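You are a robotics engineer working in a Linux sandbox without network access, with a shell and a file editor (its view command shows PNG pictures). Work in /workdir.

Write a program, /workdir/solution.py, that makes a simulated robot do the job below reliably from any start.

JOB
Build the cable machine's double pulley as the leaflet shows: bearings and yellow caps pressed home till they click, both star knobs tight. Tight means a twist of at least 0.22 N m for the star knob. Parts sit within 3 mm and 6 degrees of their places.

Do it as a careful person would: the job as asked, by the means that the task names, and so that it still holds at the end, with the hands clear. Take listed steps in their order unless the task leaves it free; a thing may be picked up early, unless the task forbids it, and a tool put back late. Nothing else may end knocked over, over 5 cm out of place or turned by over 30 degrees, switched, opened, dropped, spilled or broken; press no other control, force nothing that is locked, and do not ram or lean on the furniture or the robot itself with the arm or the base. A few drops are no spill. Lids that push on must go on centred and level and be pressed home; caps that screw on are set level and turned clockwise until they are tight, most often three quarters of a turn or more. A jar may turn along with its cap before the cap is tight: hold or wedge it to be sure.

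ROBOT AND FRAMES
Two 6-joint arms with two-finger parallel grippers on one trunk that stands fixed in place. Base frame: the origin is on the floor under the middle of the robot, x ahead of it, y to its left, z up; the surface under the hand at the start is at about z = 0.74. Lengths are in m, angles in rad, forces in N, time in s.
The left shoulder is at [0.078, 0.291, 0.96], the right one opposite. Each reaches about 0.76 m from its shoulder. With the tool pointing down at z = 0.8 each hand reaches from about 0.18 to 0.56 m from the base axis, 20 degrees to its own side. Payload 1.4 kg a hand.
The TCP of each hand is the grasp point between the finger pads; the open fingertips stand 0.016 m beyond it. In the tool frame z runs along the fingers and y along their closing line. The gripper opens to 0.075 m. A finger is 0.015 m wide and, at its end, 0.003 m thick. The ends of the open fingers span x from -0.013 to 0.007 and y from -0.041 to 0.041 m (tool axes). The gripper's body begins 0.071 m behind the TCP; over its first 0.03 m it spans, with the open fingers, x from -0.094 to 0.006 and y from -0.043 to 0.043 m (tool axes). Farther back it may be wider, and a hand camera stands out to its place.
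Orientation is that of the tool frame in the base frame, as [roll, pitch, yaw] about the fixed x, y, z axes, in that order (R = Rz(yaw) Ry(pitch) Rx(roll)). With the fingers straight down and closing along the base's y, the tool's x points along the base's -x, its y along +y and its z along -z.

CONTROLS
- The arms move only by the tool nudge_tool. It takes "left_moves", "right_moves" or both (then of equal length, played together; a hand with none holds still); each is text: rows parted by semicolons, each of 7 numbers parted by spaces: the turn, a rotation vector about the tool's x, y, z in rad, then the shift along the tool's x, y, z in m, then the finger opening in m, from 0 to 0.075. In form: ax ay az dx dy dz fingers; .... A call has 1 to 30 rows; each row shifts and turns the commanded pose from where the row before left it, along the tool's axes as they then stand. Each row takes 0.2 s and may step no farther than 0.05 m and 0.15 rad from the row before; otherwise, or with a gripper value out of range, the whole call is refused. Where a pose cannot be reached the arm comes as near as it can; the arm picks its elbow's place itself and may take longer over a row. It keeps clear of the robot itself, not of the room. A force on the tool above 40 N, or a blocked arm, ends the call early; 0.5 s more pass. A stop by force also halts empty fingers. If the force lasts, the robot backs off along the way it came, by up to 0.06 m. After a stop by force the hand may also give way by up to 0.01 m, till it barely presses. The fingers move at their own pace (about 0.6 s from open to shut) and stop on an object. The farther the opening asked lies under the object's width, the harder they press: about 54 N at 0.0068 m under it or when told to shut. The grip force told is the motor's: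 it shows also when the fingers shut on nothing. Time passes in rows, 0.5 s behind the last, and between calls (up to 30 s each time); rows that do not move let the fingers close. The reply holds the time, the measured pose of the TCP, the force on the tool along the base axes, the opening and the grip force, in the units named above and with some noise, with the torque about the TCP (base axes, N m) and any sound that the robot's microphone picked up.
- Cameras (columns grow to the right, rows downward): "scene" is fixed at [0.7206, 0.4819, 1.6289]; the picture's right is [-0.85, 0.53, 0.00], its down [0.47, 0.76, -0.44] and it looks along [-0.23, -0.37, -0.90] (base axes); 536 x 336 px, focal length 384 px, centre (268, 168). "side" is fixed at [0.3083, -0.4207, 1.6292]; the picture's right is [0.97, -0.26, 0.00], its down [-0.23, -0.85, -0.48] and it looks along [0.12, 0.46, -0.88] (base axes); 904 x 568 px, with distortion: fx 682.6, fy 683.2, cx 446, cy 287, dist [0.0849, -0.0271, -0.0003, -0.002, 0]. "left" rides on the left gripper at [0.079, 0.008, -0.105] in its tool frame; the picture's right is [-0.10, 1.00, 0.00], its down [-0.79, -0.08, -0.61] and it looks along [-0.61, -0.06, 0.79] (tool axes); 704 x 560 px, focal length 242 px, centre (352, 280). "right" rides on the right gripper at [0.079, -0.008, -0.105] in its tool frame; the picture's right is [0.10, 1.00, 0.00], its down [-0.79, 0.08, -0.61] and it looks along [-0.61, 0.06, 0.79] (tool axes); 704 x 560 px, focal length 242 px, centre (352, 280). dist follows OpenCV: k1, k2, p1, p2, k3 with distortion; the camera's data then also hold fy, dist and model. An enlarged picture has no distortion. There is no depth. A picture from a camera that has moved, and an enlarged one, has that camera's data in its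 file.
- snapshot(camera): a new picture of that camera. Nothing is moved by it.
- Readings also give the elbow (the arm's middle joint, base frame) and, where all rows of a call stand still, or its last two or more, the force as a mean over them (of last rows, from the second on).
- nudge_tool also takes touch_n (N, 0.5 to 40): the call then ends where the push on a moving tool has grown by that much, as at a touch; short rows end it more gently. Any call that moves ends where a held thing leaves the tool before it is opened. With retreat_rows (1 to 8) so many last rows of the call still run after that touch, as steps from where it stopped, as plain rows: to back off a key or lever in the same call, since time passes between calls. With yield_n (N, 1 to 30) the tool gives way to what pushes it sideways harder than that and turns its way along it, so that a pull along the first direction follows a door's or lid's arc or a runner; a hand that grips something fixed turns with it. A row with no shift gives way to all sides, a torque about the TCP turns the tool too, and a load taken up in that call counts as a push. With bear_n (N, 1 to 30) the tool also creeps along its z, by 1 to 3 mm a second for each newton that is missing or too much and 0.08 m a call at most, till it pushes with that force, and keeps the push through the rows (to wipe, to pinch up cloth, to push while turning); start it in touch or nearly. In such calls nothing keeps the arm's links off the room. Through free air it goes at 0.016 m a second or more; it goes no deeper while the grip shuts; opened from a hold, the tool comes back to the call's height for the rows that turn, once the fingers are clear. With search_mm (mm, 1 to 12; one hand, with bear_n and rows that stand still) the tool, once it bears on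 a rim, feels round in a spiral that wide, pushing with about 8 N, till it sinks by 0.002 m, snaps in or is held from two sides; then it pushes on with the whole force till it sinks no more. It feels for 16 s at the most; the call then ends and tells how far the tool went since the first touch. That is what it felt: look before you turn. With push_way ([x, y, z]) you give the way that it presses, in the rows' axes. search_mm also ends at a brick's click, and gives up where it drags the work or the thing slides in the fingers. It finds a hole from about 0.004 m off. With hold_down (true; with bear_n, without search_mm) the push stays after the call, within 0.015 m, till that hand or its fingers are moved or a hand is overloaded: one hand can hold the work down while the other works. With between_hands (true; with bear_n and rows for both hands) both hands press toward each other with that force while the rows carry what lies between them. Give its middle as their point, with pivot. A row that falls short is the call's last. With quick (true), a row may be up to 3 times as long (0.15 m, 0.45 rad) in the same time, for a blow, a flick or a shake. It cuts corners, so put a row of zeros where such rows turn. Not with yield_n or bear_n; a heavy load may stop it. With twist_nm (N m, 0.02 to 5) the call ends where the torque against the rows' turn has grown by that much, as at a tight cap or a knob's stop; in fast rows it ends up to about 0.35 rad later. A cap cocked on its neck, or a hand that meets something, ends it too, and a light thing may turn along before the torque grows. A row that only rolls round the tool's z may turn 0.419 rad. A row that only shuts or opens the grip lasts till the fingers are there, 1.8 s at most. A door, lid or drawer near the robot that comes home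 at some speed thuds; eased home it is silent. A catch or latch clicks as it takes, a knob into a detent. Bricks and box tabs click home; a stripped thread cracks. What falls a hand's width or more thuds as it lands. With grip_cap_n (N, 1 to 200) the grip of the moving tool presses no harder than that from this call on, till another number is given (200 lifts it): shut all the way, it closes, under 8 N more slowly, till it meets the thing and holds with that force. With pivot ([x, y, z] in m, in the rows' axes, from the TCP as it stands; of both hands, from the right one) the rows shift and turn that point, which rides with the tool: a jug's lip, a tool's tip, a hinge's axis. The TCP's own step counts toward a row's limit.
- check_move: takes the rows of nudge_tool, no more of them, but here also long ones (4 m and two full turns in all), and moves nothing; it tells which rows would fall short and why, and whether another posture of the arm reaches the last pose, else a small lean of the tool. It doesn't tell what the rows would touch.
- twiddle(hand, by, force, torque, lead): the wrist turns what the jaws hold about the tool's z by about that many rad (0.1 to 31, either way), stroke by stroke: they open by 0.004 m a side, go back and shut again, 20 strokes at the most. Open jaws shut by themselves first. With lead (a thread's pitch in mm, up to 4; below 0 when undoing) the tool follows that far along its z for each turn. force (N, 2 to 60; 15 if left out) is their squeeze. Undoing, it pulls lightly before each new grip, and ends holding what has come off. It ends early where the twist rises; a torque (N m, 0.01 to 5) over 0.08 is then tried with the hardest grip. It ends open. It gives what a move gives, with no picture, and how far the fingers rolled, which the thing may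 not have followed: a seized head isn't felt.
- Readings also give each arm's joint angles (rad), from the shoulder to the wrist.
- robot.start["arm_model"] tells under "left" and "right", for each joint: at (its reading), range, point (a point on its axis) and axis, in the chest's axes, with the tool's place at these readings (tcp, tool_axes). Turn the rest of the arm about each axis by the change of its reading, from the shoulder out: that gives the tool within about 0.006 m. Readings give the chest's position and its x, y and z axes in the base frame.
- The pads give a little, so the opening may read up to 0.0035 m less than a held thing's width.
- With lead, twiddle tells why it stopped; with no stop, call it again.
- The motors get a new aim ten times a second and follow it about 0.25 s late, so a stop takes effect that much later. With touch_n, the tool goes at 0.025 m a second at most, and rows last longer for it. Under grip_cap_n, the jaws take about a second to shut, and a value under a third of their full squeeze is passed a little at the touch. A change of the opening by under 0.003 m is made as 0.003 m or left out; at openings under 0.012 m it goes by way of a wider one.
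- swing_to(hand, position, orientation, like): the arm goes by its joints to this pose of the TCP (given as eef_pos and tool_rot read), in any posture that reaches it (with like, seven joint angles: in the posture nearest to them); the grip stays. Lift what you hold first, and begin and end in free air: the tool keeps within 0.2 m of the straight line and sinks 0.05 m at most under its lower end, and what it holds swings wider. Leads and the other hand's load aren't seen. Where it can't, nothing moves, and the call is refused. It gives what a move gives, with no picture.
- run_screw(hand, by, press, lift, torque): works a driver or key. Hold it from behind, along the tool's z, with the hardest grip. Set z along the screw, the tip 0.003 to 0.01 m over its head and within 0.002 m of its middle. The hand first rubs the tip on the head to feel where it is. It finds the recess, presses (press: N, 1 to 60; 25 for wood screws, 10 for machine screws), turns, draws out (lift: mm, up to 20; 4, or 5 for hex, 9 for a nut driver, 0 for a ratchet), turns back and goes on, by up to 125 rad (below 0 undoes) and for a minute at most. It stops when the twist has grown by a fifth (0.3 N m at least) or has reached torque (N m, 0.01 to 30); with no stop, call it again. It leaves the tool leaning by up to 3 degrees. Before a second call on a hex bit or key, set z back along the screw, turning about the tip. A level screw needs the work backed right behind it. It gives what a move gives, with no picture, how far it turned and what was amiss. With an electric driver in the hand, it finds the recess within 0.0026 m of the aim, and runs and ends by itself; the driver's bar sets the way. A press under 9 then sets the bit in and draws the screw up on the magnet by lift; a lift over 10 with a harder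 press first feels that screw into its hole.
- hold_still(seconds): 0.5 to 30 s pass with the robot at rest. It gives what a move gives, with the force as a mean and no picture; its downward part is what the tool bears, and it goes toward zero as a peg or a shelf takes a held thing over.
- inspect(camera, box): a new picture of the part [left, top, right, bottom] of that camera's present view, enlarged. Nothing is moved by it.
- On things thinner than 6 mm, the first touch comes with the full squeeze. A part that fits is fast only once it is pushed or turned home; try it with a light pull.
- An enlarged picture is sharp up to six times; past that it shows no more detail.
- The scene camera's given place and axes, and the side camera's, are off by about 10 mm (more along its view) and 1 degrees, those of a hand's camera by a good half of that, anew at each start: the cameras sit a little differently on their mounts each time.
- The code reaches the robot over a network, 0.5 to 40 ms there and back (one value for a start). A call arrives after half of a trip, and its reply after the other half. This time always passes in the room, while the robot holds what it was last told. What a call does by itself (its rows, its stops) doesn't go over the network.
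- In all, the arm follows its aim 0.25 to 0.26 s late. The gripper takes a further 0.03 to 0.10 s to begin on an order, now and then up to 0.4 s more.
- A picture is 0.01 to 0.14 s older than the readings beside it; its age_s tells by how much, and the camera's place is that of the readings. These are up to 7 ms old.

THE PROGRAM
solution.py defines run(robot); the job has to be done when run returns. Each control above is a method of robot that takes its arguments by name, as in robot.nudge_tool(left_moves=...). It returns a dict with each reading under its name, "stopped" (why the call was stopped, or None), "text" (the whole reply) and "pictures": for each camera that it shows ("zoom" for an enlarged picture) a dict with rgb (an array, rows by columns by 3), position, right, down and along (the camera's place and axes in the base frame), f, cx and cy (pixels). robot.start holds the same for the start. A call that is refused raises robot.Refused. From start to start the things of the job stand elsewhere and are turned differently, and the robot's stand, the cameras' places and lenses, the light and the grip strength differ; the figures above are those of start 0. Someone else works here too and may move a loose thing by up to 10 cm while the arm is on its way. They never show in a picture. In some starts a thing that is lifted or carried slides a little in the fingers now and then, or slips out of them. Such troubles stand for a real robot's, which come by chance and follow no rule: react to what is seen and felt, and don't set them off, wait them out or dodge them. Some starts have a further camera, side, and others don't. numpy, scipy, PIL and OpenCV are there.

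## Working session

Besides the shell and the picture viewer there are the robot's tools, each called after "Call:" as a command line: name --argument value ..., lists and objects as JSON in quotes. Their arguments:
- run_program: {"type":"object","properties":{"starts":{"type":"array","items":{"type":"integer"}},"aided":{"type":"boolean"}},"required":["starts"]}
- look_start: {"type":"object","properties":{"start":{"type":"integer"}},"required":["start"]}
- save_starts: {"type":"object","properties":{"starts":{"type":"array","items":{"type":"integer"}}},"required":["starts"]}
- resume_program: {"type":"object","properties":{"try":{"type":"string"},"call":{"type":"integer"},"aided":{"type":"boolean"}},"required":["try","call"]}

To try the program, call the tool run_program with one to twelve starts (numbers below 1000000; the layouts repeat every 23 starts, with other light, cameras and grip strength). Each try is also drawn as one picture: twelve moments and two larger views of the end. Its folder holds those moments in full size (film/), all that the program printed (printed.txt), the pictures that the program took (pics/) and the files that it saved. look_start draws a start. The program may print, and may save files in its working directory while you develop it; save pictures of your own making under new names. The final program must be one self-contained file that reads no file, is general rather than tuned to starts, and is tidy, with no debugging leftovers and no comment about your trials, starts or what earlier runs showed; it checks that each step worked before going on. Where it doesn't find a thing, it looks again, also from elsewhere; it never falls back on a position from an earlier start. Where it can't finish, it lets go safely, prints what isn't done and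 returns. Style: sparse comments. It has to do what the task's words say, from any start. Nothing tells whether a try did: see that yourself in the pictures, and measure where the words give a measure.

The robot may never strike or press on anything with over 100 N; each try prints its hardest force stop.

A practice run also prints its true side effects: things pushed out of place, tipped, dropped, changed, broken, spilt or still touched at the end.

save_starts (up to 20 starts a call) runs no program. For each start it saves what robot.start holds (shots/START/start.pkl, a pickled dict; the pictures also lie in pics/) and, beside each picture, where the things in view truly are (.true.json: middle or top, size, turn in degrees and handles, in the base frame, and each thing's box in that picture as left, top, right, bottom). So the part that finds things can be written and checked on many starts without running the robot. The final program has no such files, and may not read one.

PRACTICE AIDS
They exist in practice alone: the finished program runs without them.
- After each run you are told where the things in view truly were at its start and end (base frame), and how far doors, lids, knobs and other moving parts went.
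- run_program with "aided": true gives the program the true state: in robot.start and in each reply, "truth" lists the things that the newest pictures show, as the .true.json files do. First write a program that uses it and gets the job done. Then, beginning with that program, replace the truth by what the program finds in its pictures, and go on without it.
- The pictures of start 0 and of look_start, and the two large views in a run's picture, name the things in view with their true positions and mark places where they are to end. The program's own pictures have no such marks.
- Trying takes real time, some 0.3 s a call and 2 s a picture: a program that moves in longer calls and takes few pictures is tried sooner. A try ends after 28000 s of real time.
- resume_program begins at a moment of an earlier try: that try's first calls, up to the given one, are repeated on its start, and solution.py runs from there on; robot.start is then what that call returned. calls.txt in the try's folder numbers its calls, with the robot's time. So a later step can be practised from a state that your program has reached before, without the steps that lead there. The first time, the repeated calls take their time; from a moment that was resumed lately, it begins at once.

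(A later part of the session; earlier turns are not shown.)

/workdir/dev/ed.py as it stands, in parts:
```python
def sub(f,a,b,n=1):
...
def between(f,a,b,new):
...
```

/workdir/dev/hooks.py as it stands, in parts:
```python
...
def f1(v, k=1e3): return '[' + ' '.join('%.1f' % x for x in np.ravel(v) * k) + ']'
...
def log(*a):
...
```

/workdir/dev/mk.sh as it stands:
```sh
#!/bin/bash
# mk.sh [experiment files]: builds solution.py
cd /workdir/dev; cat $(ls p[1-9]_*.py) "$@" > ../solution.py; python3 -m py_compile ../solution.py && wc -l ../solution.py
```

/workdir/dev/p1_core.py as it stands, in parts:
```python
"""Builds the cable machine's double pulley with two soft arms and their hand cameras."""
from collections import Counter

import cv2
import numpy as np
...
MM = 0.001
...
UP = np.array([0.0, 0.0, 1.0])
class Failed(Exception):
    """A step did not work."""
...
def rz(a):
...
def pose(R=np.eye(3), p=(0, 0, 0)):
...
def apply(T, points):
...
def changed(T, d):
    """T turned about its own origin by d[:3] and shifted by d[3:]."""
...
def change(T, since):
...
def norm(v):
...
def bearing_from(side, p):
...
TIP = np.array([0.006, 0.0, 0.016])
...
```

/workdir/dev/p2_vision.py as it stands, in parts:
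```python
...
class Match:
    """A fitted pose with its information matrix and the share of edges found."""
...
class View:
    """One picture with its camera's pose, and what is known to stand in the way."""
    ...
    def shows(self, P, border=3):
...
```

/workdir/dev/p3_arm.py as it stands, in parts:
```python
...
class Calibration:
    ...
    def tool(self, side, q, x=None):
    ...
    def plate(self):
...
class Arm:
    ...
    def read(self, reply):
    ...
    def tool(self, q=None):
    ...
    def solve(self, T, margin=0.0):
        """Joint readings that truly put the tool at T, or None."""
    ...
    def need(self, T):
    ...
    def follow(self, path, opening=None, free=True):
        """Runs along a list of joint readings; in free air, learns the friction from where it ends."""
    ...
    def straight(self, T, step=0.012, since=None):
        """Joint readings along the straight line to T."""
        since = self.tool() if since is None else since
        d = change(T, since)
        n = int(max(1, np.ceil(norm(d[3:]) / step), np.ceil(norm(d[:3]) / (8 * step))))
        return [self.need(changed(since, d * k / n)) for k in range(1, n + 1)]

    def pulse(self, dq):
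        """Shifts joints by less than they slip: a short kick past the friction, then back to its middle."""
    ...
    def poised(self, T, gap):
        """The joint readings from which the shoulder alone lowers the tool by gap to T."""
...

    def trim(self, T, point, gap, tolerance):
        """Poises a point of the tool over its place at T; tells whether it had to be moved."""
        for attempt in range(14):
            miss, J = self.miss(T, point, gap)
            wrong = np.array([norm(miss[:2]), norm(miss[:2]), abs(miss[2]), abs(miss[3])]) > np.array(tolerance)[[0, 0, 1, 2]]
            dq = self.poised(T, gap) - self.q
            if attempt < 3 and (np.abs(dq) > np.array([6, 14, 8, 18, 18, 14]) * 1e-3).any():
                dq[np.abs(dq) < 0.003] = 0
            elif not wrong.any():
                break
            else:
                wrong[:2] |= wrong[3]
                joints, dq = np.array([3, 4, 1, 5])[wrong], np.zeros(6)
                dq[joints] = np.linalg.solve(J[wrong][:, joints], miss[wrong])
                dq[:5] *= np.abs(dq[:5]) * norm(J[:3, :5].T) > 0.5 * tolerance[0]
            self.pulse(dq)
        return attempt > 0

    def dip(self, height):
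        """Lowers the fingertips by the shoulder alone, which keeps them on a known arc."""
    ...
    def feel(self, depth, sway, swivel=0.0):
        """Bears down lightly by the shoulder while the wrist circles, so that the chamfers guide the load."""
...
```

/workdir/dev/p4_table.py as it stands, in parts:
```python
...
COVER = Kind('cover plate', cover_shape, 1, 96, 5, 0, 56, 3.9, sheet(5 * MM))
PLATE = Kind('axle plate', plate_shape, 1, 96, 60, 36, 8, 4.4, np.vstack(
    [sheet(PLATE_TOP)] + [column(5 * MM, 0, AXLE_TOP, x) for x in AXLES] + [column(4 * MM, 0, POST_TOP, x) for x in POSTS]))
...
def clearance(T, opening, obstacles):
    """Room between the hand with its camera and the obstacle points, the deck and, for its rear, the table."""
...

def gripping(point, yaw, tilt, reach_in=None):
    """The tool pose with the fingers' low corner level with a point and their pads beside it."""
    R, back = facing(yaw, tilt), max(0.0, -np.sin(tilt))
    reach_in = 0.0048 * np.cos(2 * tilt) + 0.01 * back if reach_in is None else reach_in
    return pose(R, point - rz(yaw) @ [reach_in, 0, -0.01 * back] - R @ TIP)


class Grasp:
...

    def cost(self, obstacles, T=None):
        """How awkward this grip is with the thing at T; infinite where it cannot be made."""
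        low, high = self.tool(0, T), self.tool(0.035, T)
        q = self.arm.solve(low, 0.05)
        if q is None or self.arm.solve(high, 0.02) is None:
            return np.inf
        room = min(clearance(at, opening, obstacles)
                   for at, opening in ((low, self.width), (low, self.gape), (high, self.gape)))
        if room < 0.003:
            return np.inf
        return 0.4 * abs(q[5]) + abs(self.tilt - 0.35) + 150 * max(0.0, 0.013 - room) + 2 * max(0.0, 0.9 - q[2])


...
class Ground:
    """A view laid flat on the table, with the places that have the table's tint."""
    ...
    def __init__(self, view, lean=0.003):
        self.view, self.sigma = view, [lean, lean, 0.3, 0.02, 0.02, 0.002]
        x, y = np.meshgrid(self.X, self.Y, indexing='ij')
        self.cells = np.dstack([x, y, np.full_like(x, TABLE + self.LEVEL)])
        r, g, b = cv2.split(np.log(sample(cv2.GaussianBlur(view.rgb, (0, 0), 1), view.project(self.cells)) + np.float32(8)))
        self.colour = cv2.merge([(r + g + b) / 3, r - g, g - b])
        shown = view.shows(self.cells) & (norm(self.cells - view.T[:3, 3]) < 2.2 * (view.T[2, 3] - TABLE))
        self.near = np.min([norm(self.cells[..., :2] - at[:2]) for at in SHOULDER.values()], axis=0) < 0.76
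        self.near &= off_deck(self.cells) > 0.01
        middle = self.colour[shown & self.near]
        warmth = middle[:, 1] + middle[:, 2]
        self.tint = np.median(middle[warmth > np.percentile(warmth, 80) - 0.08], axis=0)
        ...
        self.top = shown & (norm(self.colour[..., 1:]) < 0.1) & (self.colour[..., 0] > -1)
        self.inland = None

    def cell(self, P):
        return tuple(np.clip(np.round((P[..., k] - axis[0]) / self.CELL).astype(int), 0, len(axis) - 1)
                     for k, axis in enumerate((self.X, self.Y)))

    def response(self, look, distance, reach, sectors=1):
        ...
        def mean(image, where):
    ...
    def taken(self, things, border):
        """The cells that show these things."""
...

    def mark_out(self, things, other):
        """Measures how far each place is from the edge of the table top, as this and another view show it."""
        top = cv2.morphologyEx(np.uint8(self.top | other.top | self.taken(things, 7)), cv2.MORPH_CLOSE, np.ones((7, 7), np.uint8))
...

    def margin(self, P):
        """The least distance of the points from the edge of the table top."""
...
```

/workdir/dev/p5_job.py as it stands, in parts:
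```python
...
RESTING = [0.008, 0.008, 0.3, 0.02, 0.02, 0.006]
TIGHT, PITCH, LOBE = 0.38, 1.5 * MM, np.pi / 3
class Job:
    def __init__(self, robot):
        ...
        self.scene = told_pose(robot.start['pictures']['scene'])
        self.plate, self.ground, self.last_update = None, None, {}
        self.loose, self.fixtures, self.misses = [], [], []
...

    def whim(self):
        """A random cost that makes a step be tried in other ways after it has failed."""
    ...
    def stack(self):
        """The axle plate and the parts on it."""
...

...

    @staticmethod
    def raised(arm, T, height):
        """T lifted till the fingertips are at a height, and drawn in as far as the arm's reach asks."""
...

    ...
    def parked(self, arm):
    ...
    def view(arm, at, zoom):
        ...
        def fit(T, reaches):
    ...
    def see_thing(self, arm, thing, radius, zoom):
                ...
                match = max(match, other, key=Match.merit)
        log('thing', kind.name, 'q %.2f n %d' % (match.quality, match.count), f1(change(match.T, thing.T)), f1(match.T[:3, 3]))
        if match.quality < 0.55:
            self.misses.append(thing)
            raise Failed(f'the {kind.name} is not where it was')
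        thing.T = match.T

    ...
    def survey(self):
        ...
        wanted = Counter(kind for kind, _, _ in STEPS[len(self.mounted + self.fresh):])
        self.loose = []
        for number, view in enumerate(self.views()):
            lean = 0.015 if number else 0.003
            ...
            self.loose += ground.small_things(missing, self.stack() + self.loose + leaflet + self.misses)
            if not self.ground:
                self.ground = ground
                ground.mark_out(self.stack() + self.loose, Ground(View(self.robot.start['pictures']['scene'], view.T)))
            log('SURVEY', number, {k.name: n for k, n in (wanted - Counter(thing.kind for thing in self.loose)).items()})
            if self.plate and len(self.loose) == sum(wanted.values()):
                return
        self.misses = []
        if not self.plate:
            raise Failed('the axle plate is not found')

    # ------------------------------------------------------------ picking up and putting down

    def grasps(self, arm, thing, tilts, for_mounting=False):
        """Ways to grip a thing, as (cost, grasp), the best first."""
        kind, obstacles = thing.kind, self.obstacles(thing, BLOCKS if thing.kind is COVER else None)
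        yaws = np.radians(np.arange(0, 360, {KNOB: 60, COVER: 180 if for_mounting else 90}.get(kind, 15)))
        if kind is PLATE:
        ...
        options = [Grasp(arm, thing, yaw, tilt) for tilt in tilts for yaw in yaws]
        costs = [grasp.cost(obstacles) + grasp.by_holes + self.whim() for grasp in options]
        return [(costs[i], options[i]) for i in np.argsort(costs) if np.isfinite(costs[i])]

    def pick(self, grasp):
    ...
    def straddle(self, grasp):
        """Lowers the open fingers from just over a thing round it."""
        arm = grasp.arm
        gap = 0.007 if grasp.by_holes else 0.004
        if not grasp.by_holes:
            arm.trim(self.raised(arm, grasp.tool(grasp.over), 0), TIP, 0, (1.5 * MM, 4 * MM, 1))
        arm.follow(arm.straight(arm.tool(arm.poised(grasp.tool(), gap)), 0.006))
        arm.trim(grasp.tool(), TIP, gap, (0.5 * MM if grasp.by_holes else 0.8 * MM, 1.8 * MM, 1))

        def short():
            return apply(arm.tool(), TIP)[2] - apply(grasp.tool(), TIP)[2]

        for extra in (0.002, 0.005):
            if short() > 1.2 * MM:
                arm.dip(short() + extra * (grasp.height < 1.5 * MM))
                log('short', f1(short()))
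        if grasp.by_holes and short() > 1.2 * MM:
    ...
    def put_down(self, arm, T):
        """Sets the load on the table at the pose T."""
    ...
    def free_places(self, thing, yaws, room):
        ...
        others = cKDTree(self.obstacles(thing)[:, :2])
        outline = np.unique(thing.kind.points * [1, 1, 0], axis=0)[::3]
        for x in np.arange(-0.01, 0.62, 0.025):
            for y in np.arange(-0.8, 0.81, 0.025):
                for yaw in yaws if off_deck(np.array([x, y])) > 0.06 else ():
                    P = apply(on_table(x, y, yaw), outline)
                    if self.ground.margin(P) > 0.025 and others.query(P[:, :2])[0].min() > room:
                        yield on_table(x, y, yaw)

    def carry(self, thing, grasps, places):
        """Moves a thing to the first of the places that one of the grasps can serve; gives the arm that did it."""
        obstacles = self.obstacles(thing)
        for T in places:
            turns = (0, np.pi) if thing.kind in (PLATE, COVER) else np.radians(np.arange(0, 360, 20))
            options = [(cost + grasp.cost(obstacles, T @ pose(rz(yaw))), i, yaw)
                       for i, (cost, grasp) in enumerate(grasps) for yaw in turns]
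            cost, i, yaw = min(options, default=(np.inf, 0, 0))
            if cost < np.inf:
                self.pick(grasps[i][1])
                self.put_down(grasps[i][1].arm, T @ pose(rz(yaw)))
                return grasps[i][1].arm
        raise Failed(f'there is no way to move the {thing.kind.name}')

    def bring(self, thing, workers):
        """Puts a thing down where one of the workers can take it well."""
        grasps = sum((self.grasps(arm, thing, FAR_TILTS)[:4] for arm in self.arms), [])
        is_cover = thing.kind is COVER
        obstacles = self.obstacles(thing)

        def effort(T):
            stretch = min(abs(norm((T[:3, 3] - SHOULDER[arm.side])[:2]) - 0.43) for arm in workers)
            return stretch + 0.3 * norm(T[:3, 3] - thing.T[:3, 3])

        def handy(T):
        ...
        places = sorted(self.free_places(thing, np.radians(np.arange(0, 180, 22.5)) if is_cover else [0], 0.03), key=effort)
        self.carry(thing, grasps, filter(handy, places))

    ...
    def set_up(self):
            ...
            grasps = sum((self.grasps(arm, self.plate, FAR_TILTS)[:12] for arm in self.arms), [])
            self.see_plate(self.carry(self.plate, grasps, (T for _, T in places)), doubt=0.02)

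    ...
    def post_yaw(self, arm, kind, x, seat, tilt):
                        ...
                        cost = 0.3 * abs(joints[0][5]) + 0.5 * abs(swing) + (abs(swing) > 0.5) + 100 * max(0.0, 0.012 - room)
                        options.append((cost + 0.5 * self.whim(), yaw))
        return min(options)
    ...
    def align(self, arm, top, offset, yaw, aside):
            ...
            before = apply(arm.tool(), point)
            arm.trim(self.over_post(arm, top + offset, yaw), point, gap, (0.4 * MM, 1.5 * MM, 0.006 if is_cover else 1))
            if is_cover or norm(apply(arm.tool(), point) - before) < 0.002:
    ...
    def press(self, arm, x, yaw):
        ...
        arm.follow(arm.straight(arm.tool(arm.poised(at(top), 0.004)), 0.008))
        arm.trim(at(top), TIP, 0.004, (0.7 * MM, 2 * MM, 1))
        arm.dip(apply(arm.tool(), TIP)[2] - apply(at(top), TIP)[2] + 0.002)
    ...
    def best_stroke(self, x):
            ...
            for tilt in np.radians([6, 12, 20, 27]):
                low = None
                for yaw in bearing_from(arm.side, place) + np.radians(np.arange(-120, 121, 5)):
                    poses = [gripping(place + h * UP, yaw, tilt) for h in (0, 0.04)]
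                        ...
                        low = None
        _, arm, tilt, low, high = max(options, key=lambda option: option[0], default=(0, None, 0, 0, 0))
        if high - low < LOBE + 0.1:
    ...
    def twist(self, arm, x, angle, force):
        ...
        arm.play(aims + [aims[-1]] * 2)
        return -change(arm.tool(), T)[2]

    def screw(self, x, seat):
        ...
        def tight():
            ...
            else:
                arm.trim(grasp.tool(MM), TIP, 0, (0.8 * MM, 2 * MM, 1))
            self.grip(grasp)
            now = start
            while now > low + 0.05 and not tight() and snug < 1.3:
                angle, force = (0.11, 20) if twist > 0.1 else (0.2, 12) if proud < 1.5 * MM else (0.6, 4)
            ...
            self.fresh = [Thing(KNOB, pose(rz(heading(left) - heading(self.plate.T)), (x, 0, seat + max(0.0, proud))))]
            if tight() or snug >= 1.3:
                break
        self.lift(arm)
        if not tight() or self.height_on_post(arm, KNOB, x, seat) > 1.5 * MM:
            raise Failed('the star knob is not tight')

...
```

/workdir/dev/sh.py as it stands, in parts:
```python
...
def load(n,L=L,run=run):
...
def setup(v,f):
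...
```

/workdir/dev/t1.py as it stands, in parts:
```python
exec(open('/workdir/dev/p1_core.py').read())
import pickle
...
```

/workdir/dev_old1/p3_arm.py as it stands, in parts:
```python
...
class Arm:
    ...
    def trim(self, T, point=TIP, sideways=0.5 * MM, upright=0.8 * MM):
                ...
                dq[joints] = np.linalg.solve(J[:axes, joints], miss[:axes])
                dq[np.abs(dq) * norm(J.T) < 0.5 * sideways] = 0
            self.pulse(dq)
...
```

View /workdir/pics/m.png

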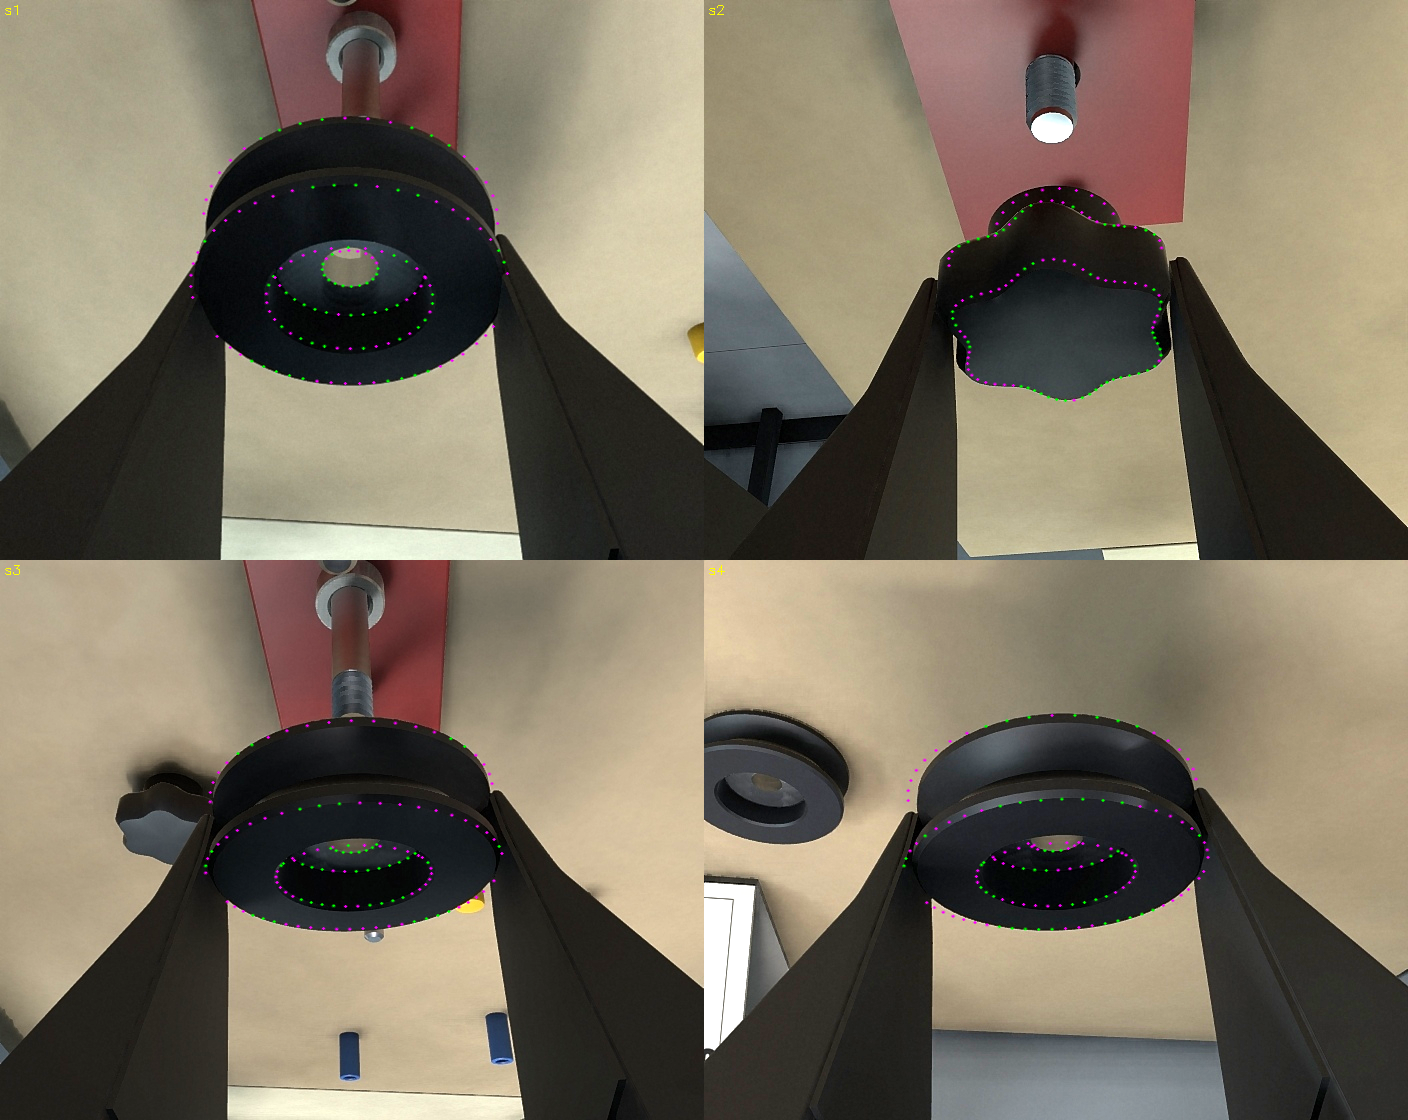

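```bash
cd /workdir; rm -rf dev_old3; mkdir dev_old3; cp dev/p[1-5]_*.py dev/hooks.py dev_old3/; cd dev; cat ed.py; cat > /tmp/ed1.txt <<'E'
from ed import *
# arm
sub('p3_arm.py','''        return [self.need(changed(since, d * k / n)) for k in range(1, n + 1)]
''','''        between = [self.solve(changed(since, d * k / n)) for k in range(1, n)]
        return [q for q in between if q is not None] + [self.need(T)]
''')
sub('p3_arm.py','''    def trim(self, T, point, gap, tolerance):
        """Poises a point of the tool over its place at T; tells whether it had to be moved."""
        for attempt in range(14):
            miss, J = self.miss(T, point, gap)
            wrong = np.array([norm(miss[:2]), norm(miss[:2]), abs(miss[2]), abs(miss[3])]) > np.array(tolerance)[[0, 0, 1, 2]]
            dq = self.poised(T, gap) - self.q
            if attempt < 3 and (np.abs(dq) > np.array([6, 14, 8, 18, 18, 14]) * 1e-3).any():
''','''    def coarseness(self):
        """How much less finely than usual the arm moves as it nears full stretch."""
        return np.clip(1 + 6 * (0.95 - self.q[2]), 1, 2.5)

    def trim(self, T, point, gap, sideways, upward, heading_error=1.0):
        """Poises a point of the tool over its place at T, within these tolerances."""
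        coarse = self.coarseness()
        gap += (coarse - 1) * upward
        for attempt in range(14):
            miss, J = self.miss(T, point, gap)
            wrong = np.array([norm(miss[:2]) > sideways] * 2 + [abs(miss[2]) > coarse * upward, abs(miss[3]) > heading_error])
            dq = self.poised(T, gap) - self.q
            if attempt < 3 and (np.abs(dq) > np.array([6, 14, 8, 18, 18, 14]) * 1e-3 * coarse ** np.array([0, 2, 2, 2, 0, 0])).any():
''')
sub('p3_arm.py','0.5 * tolerance[0]','0.5 * sideways')
sub('p3_arm.py','''            self.pulse(dq)
        return attempt > 0
''','''            self.pulse(dq)
''')
# table
sub('p4_table.py','''    def cost(self, obstacles, T=None):''','''    def cost(self, obstacles, T=None, least_bend=0.0):''')
sub('p4_table.py','''        if q is None or self.arm.solve(high, 0.02) is None:''','''        if q is None or q[2] < least_bend or self.arm.solve(high, 0.02) is None:''')
sub('p4_table.py','''150 * max(0.0, 0.013 - room) + 2 * max(0.0, 0.9 - q[2])''','''150 * max(0.0, 0.013 - room) + strain(q)''')
sub('p4_table.py','''def gripping(point''','''def strain(q):
    """The cost of working with the elbow nearly straight."""
    return 3 * max(0.0, 1.0 - q[2])


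def gripping(point''')
sub('p4_table.py','''        self.inland = None

    def cell(self, P):
        return tuple(np.clip(np.round((P[..., k] - axis[0]) / self.CELL).astype(int), 0, len(axis) - 1)
                     for k, axis in enumerate((self.X, self.Y)))
''','''
    @classmethod
    def cell(cls, P):
        return tuple(np.clip(np.round((P[..., k] - axis[0]) / cls.CELL).astype(int), 0, len(axis) - 1)
                     for k, axis in enumerate((cls.X, cls.Y)))
''')
s=open('p4_table.py').read();open('p4_table.py','w').write(s[:s.index('\n    def mark_out')])
# job
f='p5_job.py'
sub(f,'''        self.plate, self.ground, self.last_update = None, None, {}''','''        self.plate, self.table_top, self.last_update = None, False, {}''')
sub(f,'''        self.loose = []
        for number, view''','''        earlier, self.loose = self.loose, []
        for number, view''')
sub(f,'''            if not self.ground:
                self.ground = ground
                ground.mark_out(self.stack() + self.loose, Ground(View(self.robot.start['pictures']['scene'], view.T)))
''','''            if number == 0:
                self.table_top |= Ground(View(self.robot.start['pictures']['scene'], view.T)).top
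            if number == 0 or self.plate and view.shows(self.plate.T[:3, 3]):
                self.table_top |= ground.top | ground.taken(self.stack() + self.loose, 7)
''')
sub(f,'''            if self.plate and len(self.loose) == sum(wanted.values()):
                return
        self.misses = []
        if not self.plate:
            raise Failed('the axle plate is not found')
''','''            if self.plate and len(self.loose) == sum(wanted.values()):
                break
        else:
            self.misses = []
        if not self.plate:
            raise Failed('the axle plate is not found')
        # A thing that has not moved may have been measured from close by.
        for thing in self.loose:
            for old in earlier:
                if old.kind is thing.kind and norm((old.T - thing.T)[:2, 3]) < min(0.02, 1.5 * thing.kind.radius):
                    thing.T[:2, 3] = old.T[:2, 3]
''')
sub(f,'''        log('thing', kind.name''','''        if match.quality < 0.55:
            leaning = view.fit(kind.shape, match.T, [0.2, 0.2] + RESTING[2:], [0.003, 0.0015, 0.0006, 0.0004])
            match = max(match, leaning, key=Match.merit)
        log('thing', kind.name''')
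sub(f,'''grasp.cost(obstacles) + grasp.by_holes''','''grasp.cost(obstacles, least_bend=0.75 * for_mounting) + grasp.by_holes''')
between(f,'''        arm = grasp.arm
        gap = 0.007''','''    @staticmethod
    def grip(''','''        arm = grasp.arm
        gap = 0.007 if grasp.by_holes else 0.004
        if not grasp.by_holes:
            arm.trim(self.raised(arm, grasp.tool(grasp.over), 0), TIP, 0, 1.5 * MM * arm.coarseness(), 4 * MM)
        arm.follow(arm.straight(arm.tool(arm.poised(grasp.tool(), gap)), 0.006))
        arm.trim(grasp.tool(), TIP, gap, 0.5 * MM if grasp.by_holes else 0.8 * MM * arm.coarseness(), 1.8 * MM)
        for extra in (0.002, 0.005):
            if grasp.short() > 1.2 * MM:
                arm.dip(grasp.short() + extra * (grasp.height < 1.5 * MM))
                log('short', f1(grasp.short()))
        if grasp.by_holes and grasp.short() > 1.2 * MM:
            arm.feel(0.008, 0.008)

''')
sub('p4_table.py','''    def cost(self, obstacles''','''    def short(self):
        """How far the fingertips still are above their place."""
        return apply(self.arm.tool(), TIP)[2] - apply(self.tool(), TIP)[2]

    def cost(self, obstacles''')
sub(f,'''        outline = np.unique(thing.kind.points * [1, 1, 0], axis=0)[::3]
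''','''        outline = np.unique(thing.kind.points * [1, 1, 0], axis=0)[::3]
        top = cv2.morphologyEx(np.uint8(self.table_top), cv2.MORPH_CLOSE, np.ones((7, 7), np.uint8))
        inland = cv2.distanceTransform(top, cv2.DIST_L2, 5) * Ground.CELL
''')
sub(f,'self.ground.margin(P) > 0.025','inland[Ground.cell(P)].min() > 0.025')
between(f,'''    def carry(self''','''    def bring(''','''    def carry(self, thing, grasps, places):
        """Moves a thing by one of the grasps to one of the places, given as (effort, pose), the least first; gives the arm."""
        obstacles, best, way = self.obstacles(thing), np.inf, None
        turns = (0, np.pi) if thing.kind in (PLATE, COVER) else np.radians(np.arange(0, 360, 20))
        for effort, T in places:
            hopeful = [(effort + cost, grasp) for cost, grasp in grasps if effort + cost + 0.6 < best]
            if not hopeful:
                break
            for (cost, grasp), yaw in product(hopeful, turns):
                total = cost + grasp.cost(obstacles, T @ pose(rz(yaw)))
                if total < best:
                    best, way = total, (grasp, T @ pose(rz(yaw)))
        if way is None:
            raise Failed(f'there is no way to move the {thing.kind.name}')
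        grasp, T = way
        self.pick(grasp)
        self.put_down(grasp.arm, T)
        return grasp.arm

''')
sub('p1_core.py','from collections import Counter\n','from collections import Counter\nfrom itertools import product\n')
sub(f,'''            return stretch + 0.3 * norm(T[:3, 3] - thing.T[:3, 3])''','''            return 10 * stretch + 3 * norm(T[:3, 3] - thing.T[:3, 3])''')
sub(f,'''filter(handy, places))''','''((effort(T), T) for T in places if handy(T)))''')
sub(f,'''self.carry(self.plate, grasps, (T for _, T in places))''','''self.carry(self.plate, grasps, places)''')
sub(f,'''                        options.append((cost + 0.5 * self.whim(), yaw))''','''                        options.append((cost + 0.7 * strain(joints[1]) + 0.5 * self.whim(), yaw))''')
sub(f,'point, gap, (0.4 * MM, 1.5 * MM, 0.006 if is_cover else 1))','point, gap, 0.4 * MM, 1.5 * MM, 0.006 if is_cover else 1)')
sub(f,'TIP, 0, (1.5 * MM, 4 * MM, 1))','TIP, 0, 1.5 * MM, 4 * MM)')
sub(f,'TIP, 0.004, (0.7 * MM, 2 * MM, 1))','TIP, 0.004, 0.7 * MM, 2 * MM)')
sub(f,'''                arm.trim(grasp.tool(MM), TIP, 0, (0.8 * MM, 2 * MM, 1))
''','''                arm.trim(grasp.tool(MM), TIP, 0, 0.8 * MM, 2 * MM)
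                if grasp.short() > 3.2 * MM:
                    arm.dip(grasp.short() - MM)
''')
between(f,'''                low = None
                for yaw in bearing_from''','''        _, arm, tilt, low, high = max(''','''                stroke = []
                for yaw in bearing_from(arm.side, place) + np.radians(np.arange(-120, 121, 5)):
                    poses = [gripping(place + h * UP, yaw, tilt) for h in (0, 0.04)]
                    if all(arm.solve(T, 0.1) is not None and clearance(T, 0.056, obstacles) > 0.005 for T in poses):
                        q = arm.solve(poses[0])
                        stroke.append((yaw, strain(q)))
                        worth = min(yaw - stroke[0][0], 3.3) - 2 * np.mean(stroke, axis=0)[1] - 0.1 * abs(q[5])
                        options.append((worth - 0.4 * self.parked(arm) - self.whim(), arm, tilt, stroke[0][0], yaw))
                    else:
                        stroke = []
''')
sub(f,'''        return -change(arm.tool(), T)[2]
''','''        turned = -change(arm.tool(), T)[2]
        if turned < angle - 0.08 and arm.wrench[2] < 0.6:
            # The robot has held the command back, which the reply does not tell.
            arm.aim, arm.aim_known = arm.aim + arm.q - path[-1], False
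        return turned
''')
sub(f,'''            while now > low + 0.05 and not tight() and snug < 1.3:''','''            while now > low + 0.05 and arm.aim_known and not tight() and snug < 1.3:''')
sub(f,'''            if tight() or snug >= 1.3:
                break
''','''            if tight() or snug >= 1.3:
                break
            if not arm.aim_known:
                low, now = min(now + 0.1, high - LOBE - 0.1), None
''')
E
python3 - < /tmp/ed1.txt && ./mk.sh hooks.py e6.py; grep -n "trim(" p5_job.py | cut -c1-140
```

```text
def sub(f,a,b,n=1):
    s=open(f).read(); assert s.count(a)>=1,(f,a); s=s.replace(a,b) if n==0 else s.replace(a,b,n); open(f,'w').write(s)
def between(f,a,b,new):
    s=open(f).read(); i=s.index(a); j=s.index(b,i) if b else len(s); open(f,'w').write(s[:i]+new+s[j:])
1999 ../solution.py
386:            arm.trim(self.raised(arm, grasp.tool(grasp.over), 0), TIP, 0, 1.5 * MM * arm.coarseness(), 4 * MM)
388:        arm.trim(grasp.tool(), TIP, gap, 0.5 * MM if grasp.by_holes else 0.8 * MM * arm.coarseness(), 1.8 * MM)
596:            arm.trim(self.over_post(arm, top + offset, yaw), point, gap, 0.4 * MM, 1.5 * MM, 0.006 if is_cover else 1)
696:            arm.trim(at(AXLE_TOP + 0.005), TIP, 0, 1.5 * MM, 4 * MM)
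698:        arm.trim(at(top), TIP, 0.004, 0.7 * MM, 2 * MM)
774:                arm.trim(grasp.tool(MM), TIP, 0, 0.8 * MM, 2 * MM)
```

```bash
cd /workdir/dev; python3 - <<'E'
from ed import *
f='p5_job.py'
sub(f,'''                stroke = []
                for yaw in bearing''','''                stroke, handicap = [], 0.4 * self.parked(arm) + self.whim()
                for yaw in bearing''')
sub(f,'worth - 0.4 * self.parked(arm) - self.whim()','worth - handicap')
E
cat > t7.py <<'E'
from sh import *
for n in sys.argv[2:]:
    v,p=load(int(n));f=max(p['fits'],key=lambda f:f['quality']*f['count']**.5);setup(v,f)
    shape=globals()[f['shape']]
    m=v.fit(shape,f['T'],[0.2,0.2]+RESTING[2:],[0.003,0.0015,0.0006,0.0004])
    print(n,f['shape'],'%.2f'%f['quality'],'-> %.2f'%m.quality,m.count,f1(m.T[:3,2]),f1(m.T[:3,3]))
E
python3 t7.py 020_start27 131 162 172; grep -h -B1 "not where" ../runs/020_start{5,9,11,31,33}/out.txt | grep thing
```

```text
131 knob_shape 0.45 -> 0.75 79 [-74.1 91.7 993.0] [340.7 24.6 740.5]
162 knob_shape 0.46 -> 0.69 73 [-74.5 93.4 992.8] [340.9 24.9 740.4]
172 knob_shape 0.50 -> 0.71 75 [-80.8 94.5 992.2] [341.6 25.4 740.3]
453/97 thing sleeve q 0.14 n 15 [-0.3 -0.1 -0.0 -27.8 31.9 -10.0] [646.0 318.7 730.0]
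453/97 FAILED the sleeve is not where it was ['mount', 'fetch', 'bring', 'carry', 'pick', 'measure', 'see_thing']
67/16 thing spacer q 0.02 n 2 [0.1 -0.0 -0.0 9.8 5.9 -5.0] [367.7 490.4 735.3]
67/16 FAILED the spacer is not where it was ['mount', 'fetch', 'pick', 'measure', 'see_thing']
322/59 thing bearing q 0.02 n 3 [0.0 -0.0 -0.0 3.4 3.0 0.1] [534.6 268.2 738.5]
322/59 FAILED the bearing is not where it was ['mount', 'fetch', 'pick', 'measure', 'see_thing']
624/103 thing sleeve q 0.08 n 5 [0.0 0.0 0.0 -38.3 35.1 5.1] [510.8 -335.4 745.1]
624/103 FAILED the sleeve is not where it was ['mount', 'fetch', 'pick', 'measure', 'see_thing']
910/150 thing star knob q 0.33 n 39 [-0.2 -0.0 540.7 21.6 -26.6 -4.6] [643.0 288.4 735.4]
910/150 FAILED the star knob is not where it was ['mount', 'fetch', 'pick', 'measure', 'see_thing']
```

```bash
cd /workdir/dev; ./mk.sh hooks.py e6.py
```

```text
1999 ../solution.py
```

Call:
run_program --starts '[54,24,56,32]'

```text
start 54: the program ran to its end; ended at 2327 s after 1426 calls; force stops 0; side effects: none; picture: runs/021_start54/film.png
truly, at the start (base frame, m): axle plate middle [0.419, 0.024, 0.77], turned -8.0 degrees; axle spacer middle [0.67, 0.101, 0.744], turned 64.0 degrees; axle spacer middle [0.447, -0.133, 0.744], turned 18.0 degrees; cable sheave middle [0.596, 0.258, 0.749], turned -137.0 degrees; axle spacer middle [0.256, 0.233, 0.744], turned 96.0 degrees; axle spacer middle [0.467, 0.099, 0.744], turned -174.0 degrees; cable sheave middle [0.485, 0.191, 0.749], turned -77.0 degrees; guard sleeve middle [0.622, -0.26, 0.757], turned 143.0 degrees; guard sleeve middle [0.526, -0.409, 0.757], turned -18.0 degrees; guard sleeve middle [0.61, 0.156, 0.757], turned -56.0 degrees; cover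 plate middle [0.623, -0.03, 0.756], turned -90.0 degrees; ball bearing middle [0.558, -0.051, 0.744], turned -13.0 degrees; star knob middle [0.452, -0.214, 0.752], turned 158.0 degrees; ball bearing middle [0.533, 0.411, 0.744], turned -122.0 degrees; star knob middle [0.393, -0.291, 0.752], turned 38.0 degrees; post cap middle [0.538, -0.213, 0.747], turned 165.0 degrees
truly, at the end (base frame, m): axle plate middle [0.314, -0.009, 0.77], turned 77.0 degrees; axle spacer middle [0.323, 0.032, 0.775], turned -24.0 degrees; axle spacer middle [0.324, 0.031, 0.749], turned 50.0 degrees; cable sheave middle [0.305, -0.048, 0.762], turned 122.0 degrees; axle spacer middle [0.305, -0.048, 0.775], turned 83.0 degrees; axle spacer middle [0.305, -0.049, 0.749], turned 121.0 degrees; cable sheave middle [0.323, 0.032, 0.762], turned -123.0 degrees; guard sleeve middle [0.314, -0.009, 0.762], turned -141.0 degrees; guard sleeve middle [0.296, -0.088, 0.762], turned 70.0 degrees; guard sleeve middle [0.333, 0.071, 0.762], turned -146.0 degrees; cover plate middle [0.315, -0.009, 0.782], turned -103.0 degrees; ball bearing middle [0.323, 0.032, 0.766], turned 32.0 degrees; star knob middle [0.323, 0.031, 0.796], turned 164.0 degrees; ball bearing middle [0.305, -0.048, 0.766], turned 122.0 degrees; star knob middle [0.305, -0.049, 0.796], turned 65.0 degrees; post cap middle [0.314, -0.009, 0.792], turned -134.0 degrees
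The double pulley is built.

start 24: the program ran to its end; ended at 2216 s after 1312 calls; force stops 0; side effects: none; picture: runs/021_start24/film.png
truly, at the start (base frame, m): axle plate middle [0.305, 0.154, 0.77], turned 178.0 degrees; axle spacer middle [0.563, 0.169, 0.744], turned -130.0 degrees; axle spacer middle [0.496, 0.255, 0.744], turned 34.0 degrees; cable sheave middle [0.506, 0.431, 0.749], turned -72.0 degrees; axle spacer middle [0.355, 0.388, 0.744], turned 74.0 degrees; axle spacer middle [0.529, 0.318, 0.744], turned 135.0 degrees; cable sheave middle [0.509, 0.574, 0.749], turned -6.0 degrees; guard sleeve middle [0.631, -0.084, 0.757], turned -28.0 degrees; guard sleeve middle [0.544, 0.031, 0.757], turned 89.0 degrees; guard sleeve middle [0.361, -0.009, 0.757], turned -132.0 degrees; cover plate middle [0.66, 0.11, 0.756], turned -88.0 degrees; ball bearing middle [0.48, 0.099, 0.744], turned 116.0 degrees; star knob middle [0.536, -0.292, 0.752], turned -16.0 degrees; ball bearing middle [0.571, 0.236, 0.744], turned 155.0 degrees; star knob middle [0.523, -0.051, 0.752], turned -84.0 degrees; post cap middle [0.565, -0.141, 0.747], turned -1.0 degrees
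truly, at the end (base frame, m): axle plate middle [0.312, 0.103, 0.77], turned -105.0 degrees; axle spacer middle [0.302, 0.063, 0.749], turned 139.0 degrees; axle spacer middle [0.301, 0.063, 0.775], turned -71.0 degrees; cable sheave middle [0.322, 0.143, 0.762], turned 172.0 degrees; axle spacer middle [0.323, 0.143, 0.775], turned -70.0 degrees; axle spacer middle [0.322, 0.142, 0.749], turned 9.0 degrees; cable sheave middle [0.301, 0.064, 0.762], turned -140.0 degrees; guard sleeve middle [0.332, 0.181, 0.762], turned 8.0 degrees; guard sleeve middle [0.312, 0.103, 0.762], turned 30.0 degrees; guard sleeve middle [0.291, 0.024, 0.762], turned -104.0 degrees; cover plate middle [0.312, 0.104, 0.782], turned 76.0 degrees; ball bearing middle [0.322, 0.143, 0.766], turned 39.0 degrees; star knob middle [0.302, 0.063, 0.796], turned 52.0 degrees; ball bearing middle [0.301, 0.064, 0.766], turned 46.0 degrees; star knob middle [0.323, 0.143, 0.796], turned -61.0 degrees; post cap middle [0.292, 0.025, 0.792], turned 57.0 degrees
The double pulley is built.

start 56: the program ran to its end; ended at 2524 s after 1481 calls; force stops 0; side effects: none; picture: runs/021_start56/film.png
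truly, at the start (base frame, m): axle plate middle [0.539, 0.242, 0.77], turned -98.0 degrees; axle spacer middle [0.579, 0.387, 0.744], turned -141.0 degrees; axle spacer middle [0.446, 0.391, 0.744], turned 169.0 degrees; cable sheave middle [0.48, 0.519, 0.749], turned -33.0 degrees; axle spacer middle [0.401, 0.37, 0.744], turned 139.0 degrees; axle spacer middle [0.701, 0.373, 0.744], turned -47.0 degrees; cable sheave middle [0.611, 0.552, 0.749], turned 72.0 degrees; guard sleeve middle [0.671, -0.185, 0.757], turned 26.0 degrees; guard sleeve middle [0.64, -0.039, 0.757], turned 28.0 degrees; guard sleeve middle [0.466, -0.222, 0.757], turned 143.0 degrees; cover plate middle [0.665, 0.217, 0.756], turned -85.0 degrees; ball bearing middle [0.524, 0.017, 0.744], turned 86.0 degrees; star knob middle [0.463, -0.111, 0.752], turned 165.0 degrees; ball bearing middle [0.355, 0.205, 0.744], turned 144.0 degrees; star knob middle [0.623, 0.025, 0.752], turned 175.0 degrees; post cap middle [0.429, 0.025, 0.747], turned 114.0 degrees
truly, at the end (base frame, m): axle plate middle [0.322, -0.004, 0.77], turned -107.0 degrees; axle spacer middle [0.311, -0.043, 0.775], turned 113.0 degrees; axle spacer middle [0.31, -0.043, 0.749], turned 48.0 degrees; cable sheave middle [0.31, -0.043, 0.762], turned -171.0 degrees; axle spacer middle [0.334, 0.035, 0.749], turned 17.0 degrees; axle spacer middle [0.335, 0.035, 0.775], turned -154.0 degrees; cable sheave middle [0.334, 0.035, 0.762], turned -64.0 degrees; guard sleeve middle [0.346, 0.074, 0.762], turned 101.0 degrees; guard sleeve middle [0.322, -0.004, 0.762], turned 57.0 degrees; guard sleeve middle [0.299, -0.081, 0.762], turned -174.0 degrees; cover plate middle [0.322, -0.004, 0.782], turned 73.0 degrees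; ball bearing middle [0.31, -0.043, 0.766], turned 124.0 degrees; star knob middle [0.31, -0.043, 0.796], turned -131.0 degrees; ball bearing middle [0.334, 0.035, 0.766], turned 44.0 degrees; star knob middle [0.334, 0.035, 0.796], turned 55.0 degrees; post cap middle [0.298, -0.081, 0.792], turned 54.0 degrees
The double pulley is built.

start 32: the program ran to its end; ended at 2141 s after 1261 calls; force stops 0; side effects: none; picture: runs/021_start32/film.png
truly, at the start (base frame, m): axle plate middle [0.343, 0.125, 0.77], turned 110.0 degrees; axle spacer middle [0.462, 0.281, 0.744], turned 46.0 degrees; axle spacer middle [0.363, 0.475, 0.744], turned 114.0 degrees; cable sheave middle [0.494, 0.553, 0.749], turned -16.0 degrees; axle spacer middle [0.397, 0.346, 0.744], turned -28.0 degrees; axle spacer middle [0.436, 0.156, 0.744], turned -127.0 degrees; cable sheave middle [0.538, 0.412, 0.749], turned -77.0 degrees; guard sleeve middle [0.657, -0.253, 0.757], turned -72.0 degrees; guard sleeve middle [0.517, 0.127, 0.757], turned 77.0 degrees; guard sleeve middle [0.485, -0.086, 0.757], turned -150.0 degrees; cover plate middle [0.633, 0.24, 0.756], turned -88.0 degrees; ball bearing middle [0.634, 0.406, 0.744], turned -13.0 degrees; star knob middle [0.616, -0.108, 0.752], turned -35.0 degrees; ball bearing middle [0.529, 0.171, 0.744], turned 86.0 degrees; star knob middle [0.454, 0.037, 0.752], turned -49.0 degrees; post cap middle [0.636, 0.083, 0.747], turned 58.0 degrees
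truly, at the end (base frame, m): axle plate middle [0.305, -0.002, 0.77], turned 74.0 degrees; axle spacer middle [0.293, -0.042, 0.749], turned -62.0 degrees; axle spacer middle [0.315, 0.037, 0.749], turned -26.0 degrees; cable sheave middle [0.315, 0.037, 0.762], turned -150.0 degrees; axle spacer middle [0.293, -0.042, 0.775], turned -150.0 degrees; axle spacer middle [0.315, 0.037, 0.775], turned 142.0 degrees; cable sheave middle [0.293, -0.042, 0.762], turned 157.0 degrees; guard sleeve middle [0.282, -0.081, 0.762], turned -7.0 degrees; guard sleeve middle [0.304, -0.002, 0.762], turned -17.0 degrees; guard sleeve middle [0.326, 0.075, 0.762], turned -110.0 degrees; cover plate middle [0.305, -0.002, 0.782], turned 75.0 degrees; ball bearing middle [0.315, 0.037, 0.766], turned -139.0 degrees; star knob middle [0.294, -0.042, 0.796], turned 26.0 degrees; ball bearing middle [0.293, -0.042, 0.766], turned -70.0 degrees; star knob middle [0.316, 0.037, 0.796], turned -43.0 degrees; post cap middle [0.283, -0.08, 0.792], turned -35.0 degrees
The double pulley is built.
```

```bash
cd /workdir; grep "FAILED\|CRASH\|blocked\|   ! [^h]\|thud" runs/021_*/out.txt | cut -c1-200; cd dev; python3 st6.py 021 | head -11; python3 st2.py 021 | tail -12; python3 st1.py 021
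```

```text
runs/021_start24/out.txt:106/25 FAILED the spacer is not where it was ['mount', 'fetch', 'pick', 'measure', 'see_thing']
runs/021_start24/out.txt:469/99 FAILED the sleeve is not on its post ['mount', 'height_on_post']
runs/021_start54/out.txt:79/18 FAILED the spacer is not where it was ['mount', 'fetch', 'pick', 'measure', 'see_thing']
runs/021_start54/out.txt:893/142 FAILED the star knob is not where it was ['mount', 'fetch', 'pick', 'measure', 'see_thing']
runs/021_start54/out.txt:919/146 FAILED the star knob is not where it was ['mount', 'fetch', 'pick', 'measure', 'see_thing']
runs/021_start54/out.txt:1209/167    ! right hand out of reach, approached as far as the arm can: row 3 (row 3: the arm would meet the robot's body; short by 0.001 m and 0.052 rad)
runs/021_start54/out.txt:1209/167 FAILED the right arm does not reach ['mount', 'screw', 'twist', '_logged', 'play']
runs/021_start56/out.txt:215/41 FAILED the sheave is not on its post ['mount', 'height_on_post']
runs/021_start56/out.txt:366/71 FAILED the bearing is not on its post ['mount', 'height_on_post']
runs/021_start56/out.txt:827/146 FAILED the axle plate is not seen ['mount', 'screw', 'height_on_post', 'see_mounted', 'see_plate']
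runs/021_start56/out.txt:1397/204 FAILED the left arm does not reach ['mount', 'fetch', 'bring', 'carry', 'pick', 'straddle', 'poised', 'need']
0 0.55 2 pulses 4.0 >=10: 0.00 wander [14.0 17.8 18.8]
0.55 0.65 1 pulses 1.0 >=10: 0.00 wander [0.0 0.0 0.0]
0.65 0.75 1 pulses 7.0 >=10: 0.00 wander [5.6 5.6 5.6]
0.85 1 16 pulses 2.3 >=10: 0.00 wander [0.7 9.5 14.2]
1 1.2 29 pulses 2.7 >=10: 0.03 wander [1.5 5.2 9.3]
1.2 1.5 68 pulses 3.2 >=10: 0.07 wander [1.4 6.0 13.1]
1.5 1.8 72 pulses 3.4 >=10: 0.08 wander [1.5 4.1 7.3]
1.8 2.1 96 pulses 3.7 >=10: 0.05 wander [1.3 3.7 10.2]
2.1 2.4 15 pulses 4.2 >=10: 0.07 wander [1.0 2.1 4.5]
2.4 3 2 pulses 2.0 >=10: 0.00 wander [0.4 0.7 0.8]
[(np.float64(1.140957971603253), 4, np.float64(0.009312162164918257), 'start24', 51), (np.float64(1.4370099645372476), 13, np.float64(0.011561172151548752), 'start32', 747), (np.float64(0.5423252006848608), 5, np.float64(0.00930575728359426), 'start32', 845), (np.float64(1.8592872976651624), 2, np.float64(0.010245643649362896), 'start32', 917), (np.float64(1.8611612498673242), 3, np.float64(0.009034350770130681), 'start32', 948), (np.float64(1.4632518529087266), 6, np.float64(0.011865169838636981), 'start54', 1020), (np.float64(1.460587554300846), 10, np.float64(0.00935334994483425), 'start54', 1039), (np.float64(1.4766300494363396), 14, np.float64(0.012854099222155937), 'start54', 1110), (np.float64(1.3977356391542624), 6, np.float64(0.013078553606450825), 'start54', 1241), (np.float64(1.492104090105952), 9, np.float64(0.012938411656987227), 'start54', 1272), (np.float64(0.8908620189273724), 4, np.float64(0.010115183652431223), 'start56', 560), (np.float64(0.534050017129321), 3, np.float64(0.0187829794646476), 'start56', 1395), (np.float64(0.905780015281863), 2, np.float64(0.014179925953540257), 'start56',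 1421)]
021_start24 885/147 hot turn 0.49 max 0.46 last 0.46 F 15 plate turned 0.003 moved [ 3.1 -2.4] proud -1.4
021_start24 1169/168 hot turn 0.81 max 0.39 last 0.39 F 16 plate turned -0.000 moved [-0.6 -0. ] proud -0.8
021_start32 836/133 hot turn 0.57 max 0.39 last 0.39 F 21 plate turned -0.004 moved [0.6 3.3] proud -0.9
021_start32 1107/155 hot turn 0.27 max 0.46 last 0.46 F 15 plate turned 0.001 moved [-0.3  0.2] proud -1.4
021_start54 888/141 hot turn 0.67 max 0.40 last 0.40 F 9 plate turned 0.005 moved [ 0.4 -0.3] proud -1.5
021_start54 1299/174 hot turn 0.48 max 0.50 last 0.50 F 9 plate turned -0.008 moved [ 2.1 -0.5] proud -1.5
spacer 16 at [-3.14 -0.47 -0.02] [1.05 1.38 0.38] l1 [-0.16  0.06  0.41] [0.28 0.07 0.21] l2 [ 0.24  0.03 -0.39] [0.21 0.05 0.33] 
   dip [ 0.18  0.45 -2.73] [0.73 0.65 1.39] feels [ 6 10] blocks [16] first sunk [0.02 0.05] [0.56 0.62]
sheave 8 at [-2.9  -0.32  1.39] [0.82 1.18 0.43] l1 [ 0.24  0.08 -0.31] [0.13 0.1  0.09] l2 [-0.03  0.   -0.05] [0.07 0.05 0.1 ] 
   dip [ 0.04  0.31 -3.26] [0.48 0.82 1.13] feels [4 4] blocks [8] first sunk [-0.3  -0.09] [0.57 0.43]
bearing 8 at [-2.86 -0.6   0.81] [0.38 1.44 0.72] l1 [-0.19  0.09  0.14] [0.47 0.14 0.49] l2 [-0.18 -0.05  0.16] [0.44 0.07 0.66] 
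   dip [-0.11  0.17 -2.46] [0.56 0.78 0.56] feels [0 0 8] blocks [8] first sunk [-0.44 -0.02] [0.39 0.75]
sleeve 12 at [-2.9  -0.38 22.37] [0.84 1.5  1.04] l1 [-0.45  0.02  0.65] [0.38 0.18 0.41] l2 [0.05 0.02 0.  ] [0.37 0.08 0.48] 
   dip [-0.2   0.12 -2.42] [0.43 0.42 0.58] feels [ 0 11  1] blocks [12] first sunk [-0.07  0.02] [0.57 0.5 ]
cover plate 4 at [1.4  0.25 0.78] [3.02 0.43 0.35] l1 [-0.5   0.03  0.2 ] [0.44 0.08 0.12] l2 [-0.03 -0.03  0.03] [0.04 0.04 0.08] 
   dip [ 0.17  0.65 -2.4 ] [0.36 0.36 1.34] feels [1 3] blocks [4] first sunk [ 0.1  -0.15] [0.36 0.49]
star knob 8 at [-2.51 -0.31 13.66] [0.87 1.84 1.16] l1 [ 0.77 -0.11 -1.06] [0.35 0.12 0.36] l2 [ 0.31  0.01 -0.56] [0.2  0.03 0.35] 
   dip [-0.42  0.34 -2.75] [0.87 0.59 0.75] feels [2 6] blocks [8] first sunk [0.06 0.35] [0.85 0.52]
cap 12 at [-2.48 -0.42  2.85] [0.59 1.86 0.98] l1 [-0.04 -0.07  0.07] [0.24 0.09 0.22] l2 [ 0.73  0.01 -1.1 ] [0.71 0.1  1.  ] 
   dip [-0.03  0.22 -1.98] [0.59 0.32 0.56] feels [ 0 10  2] blocks [12] first sunk [-0.18  0.13] [0.83 0.56]Traceback (most recent call last):
  File "/workdir/dev/st2.py", line 10, in <module>
    d=V(l)[0];mo=V(L[i+1])[0][2] if 'mounted' in L[i+1] else 99
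                 ~~~~~~~~~^^^
IndexError: list index out of range
```

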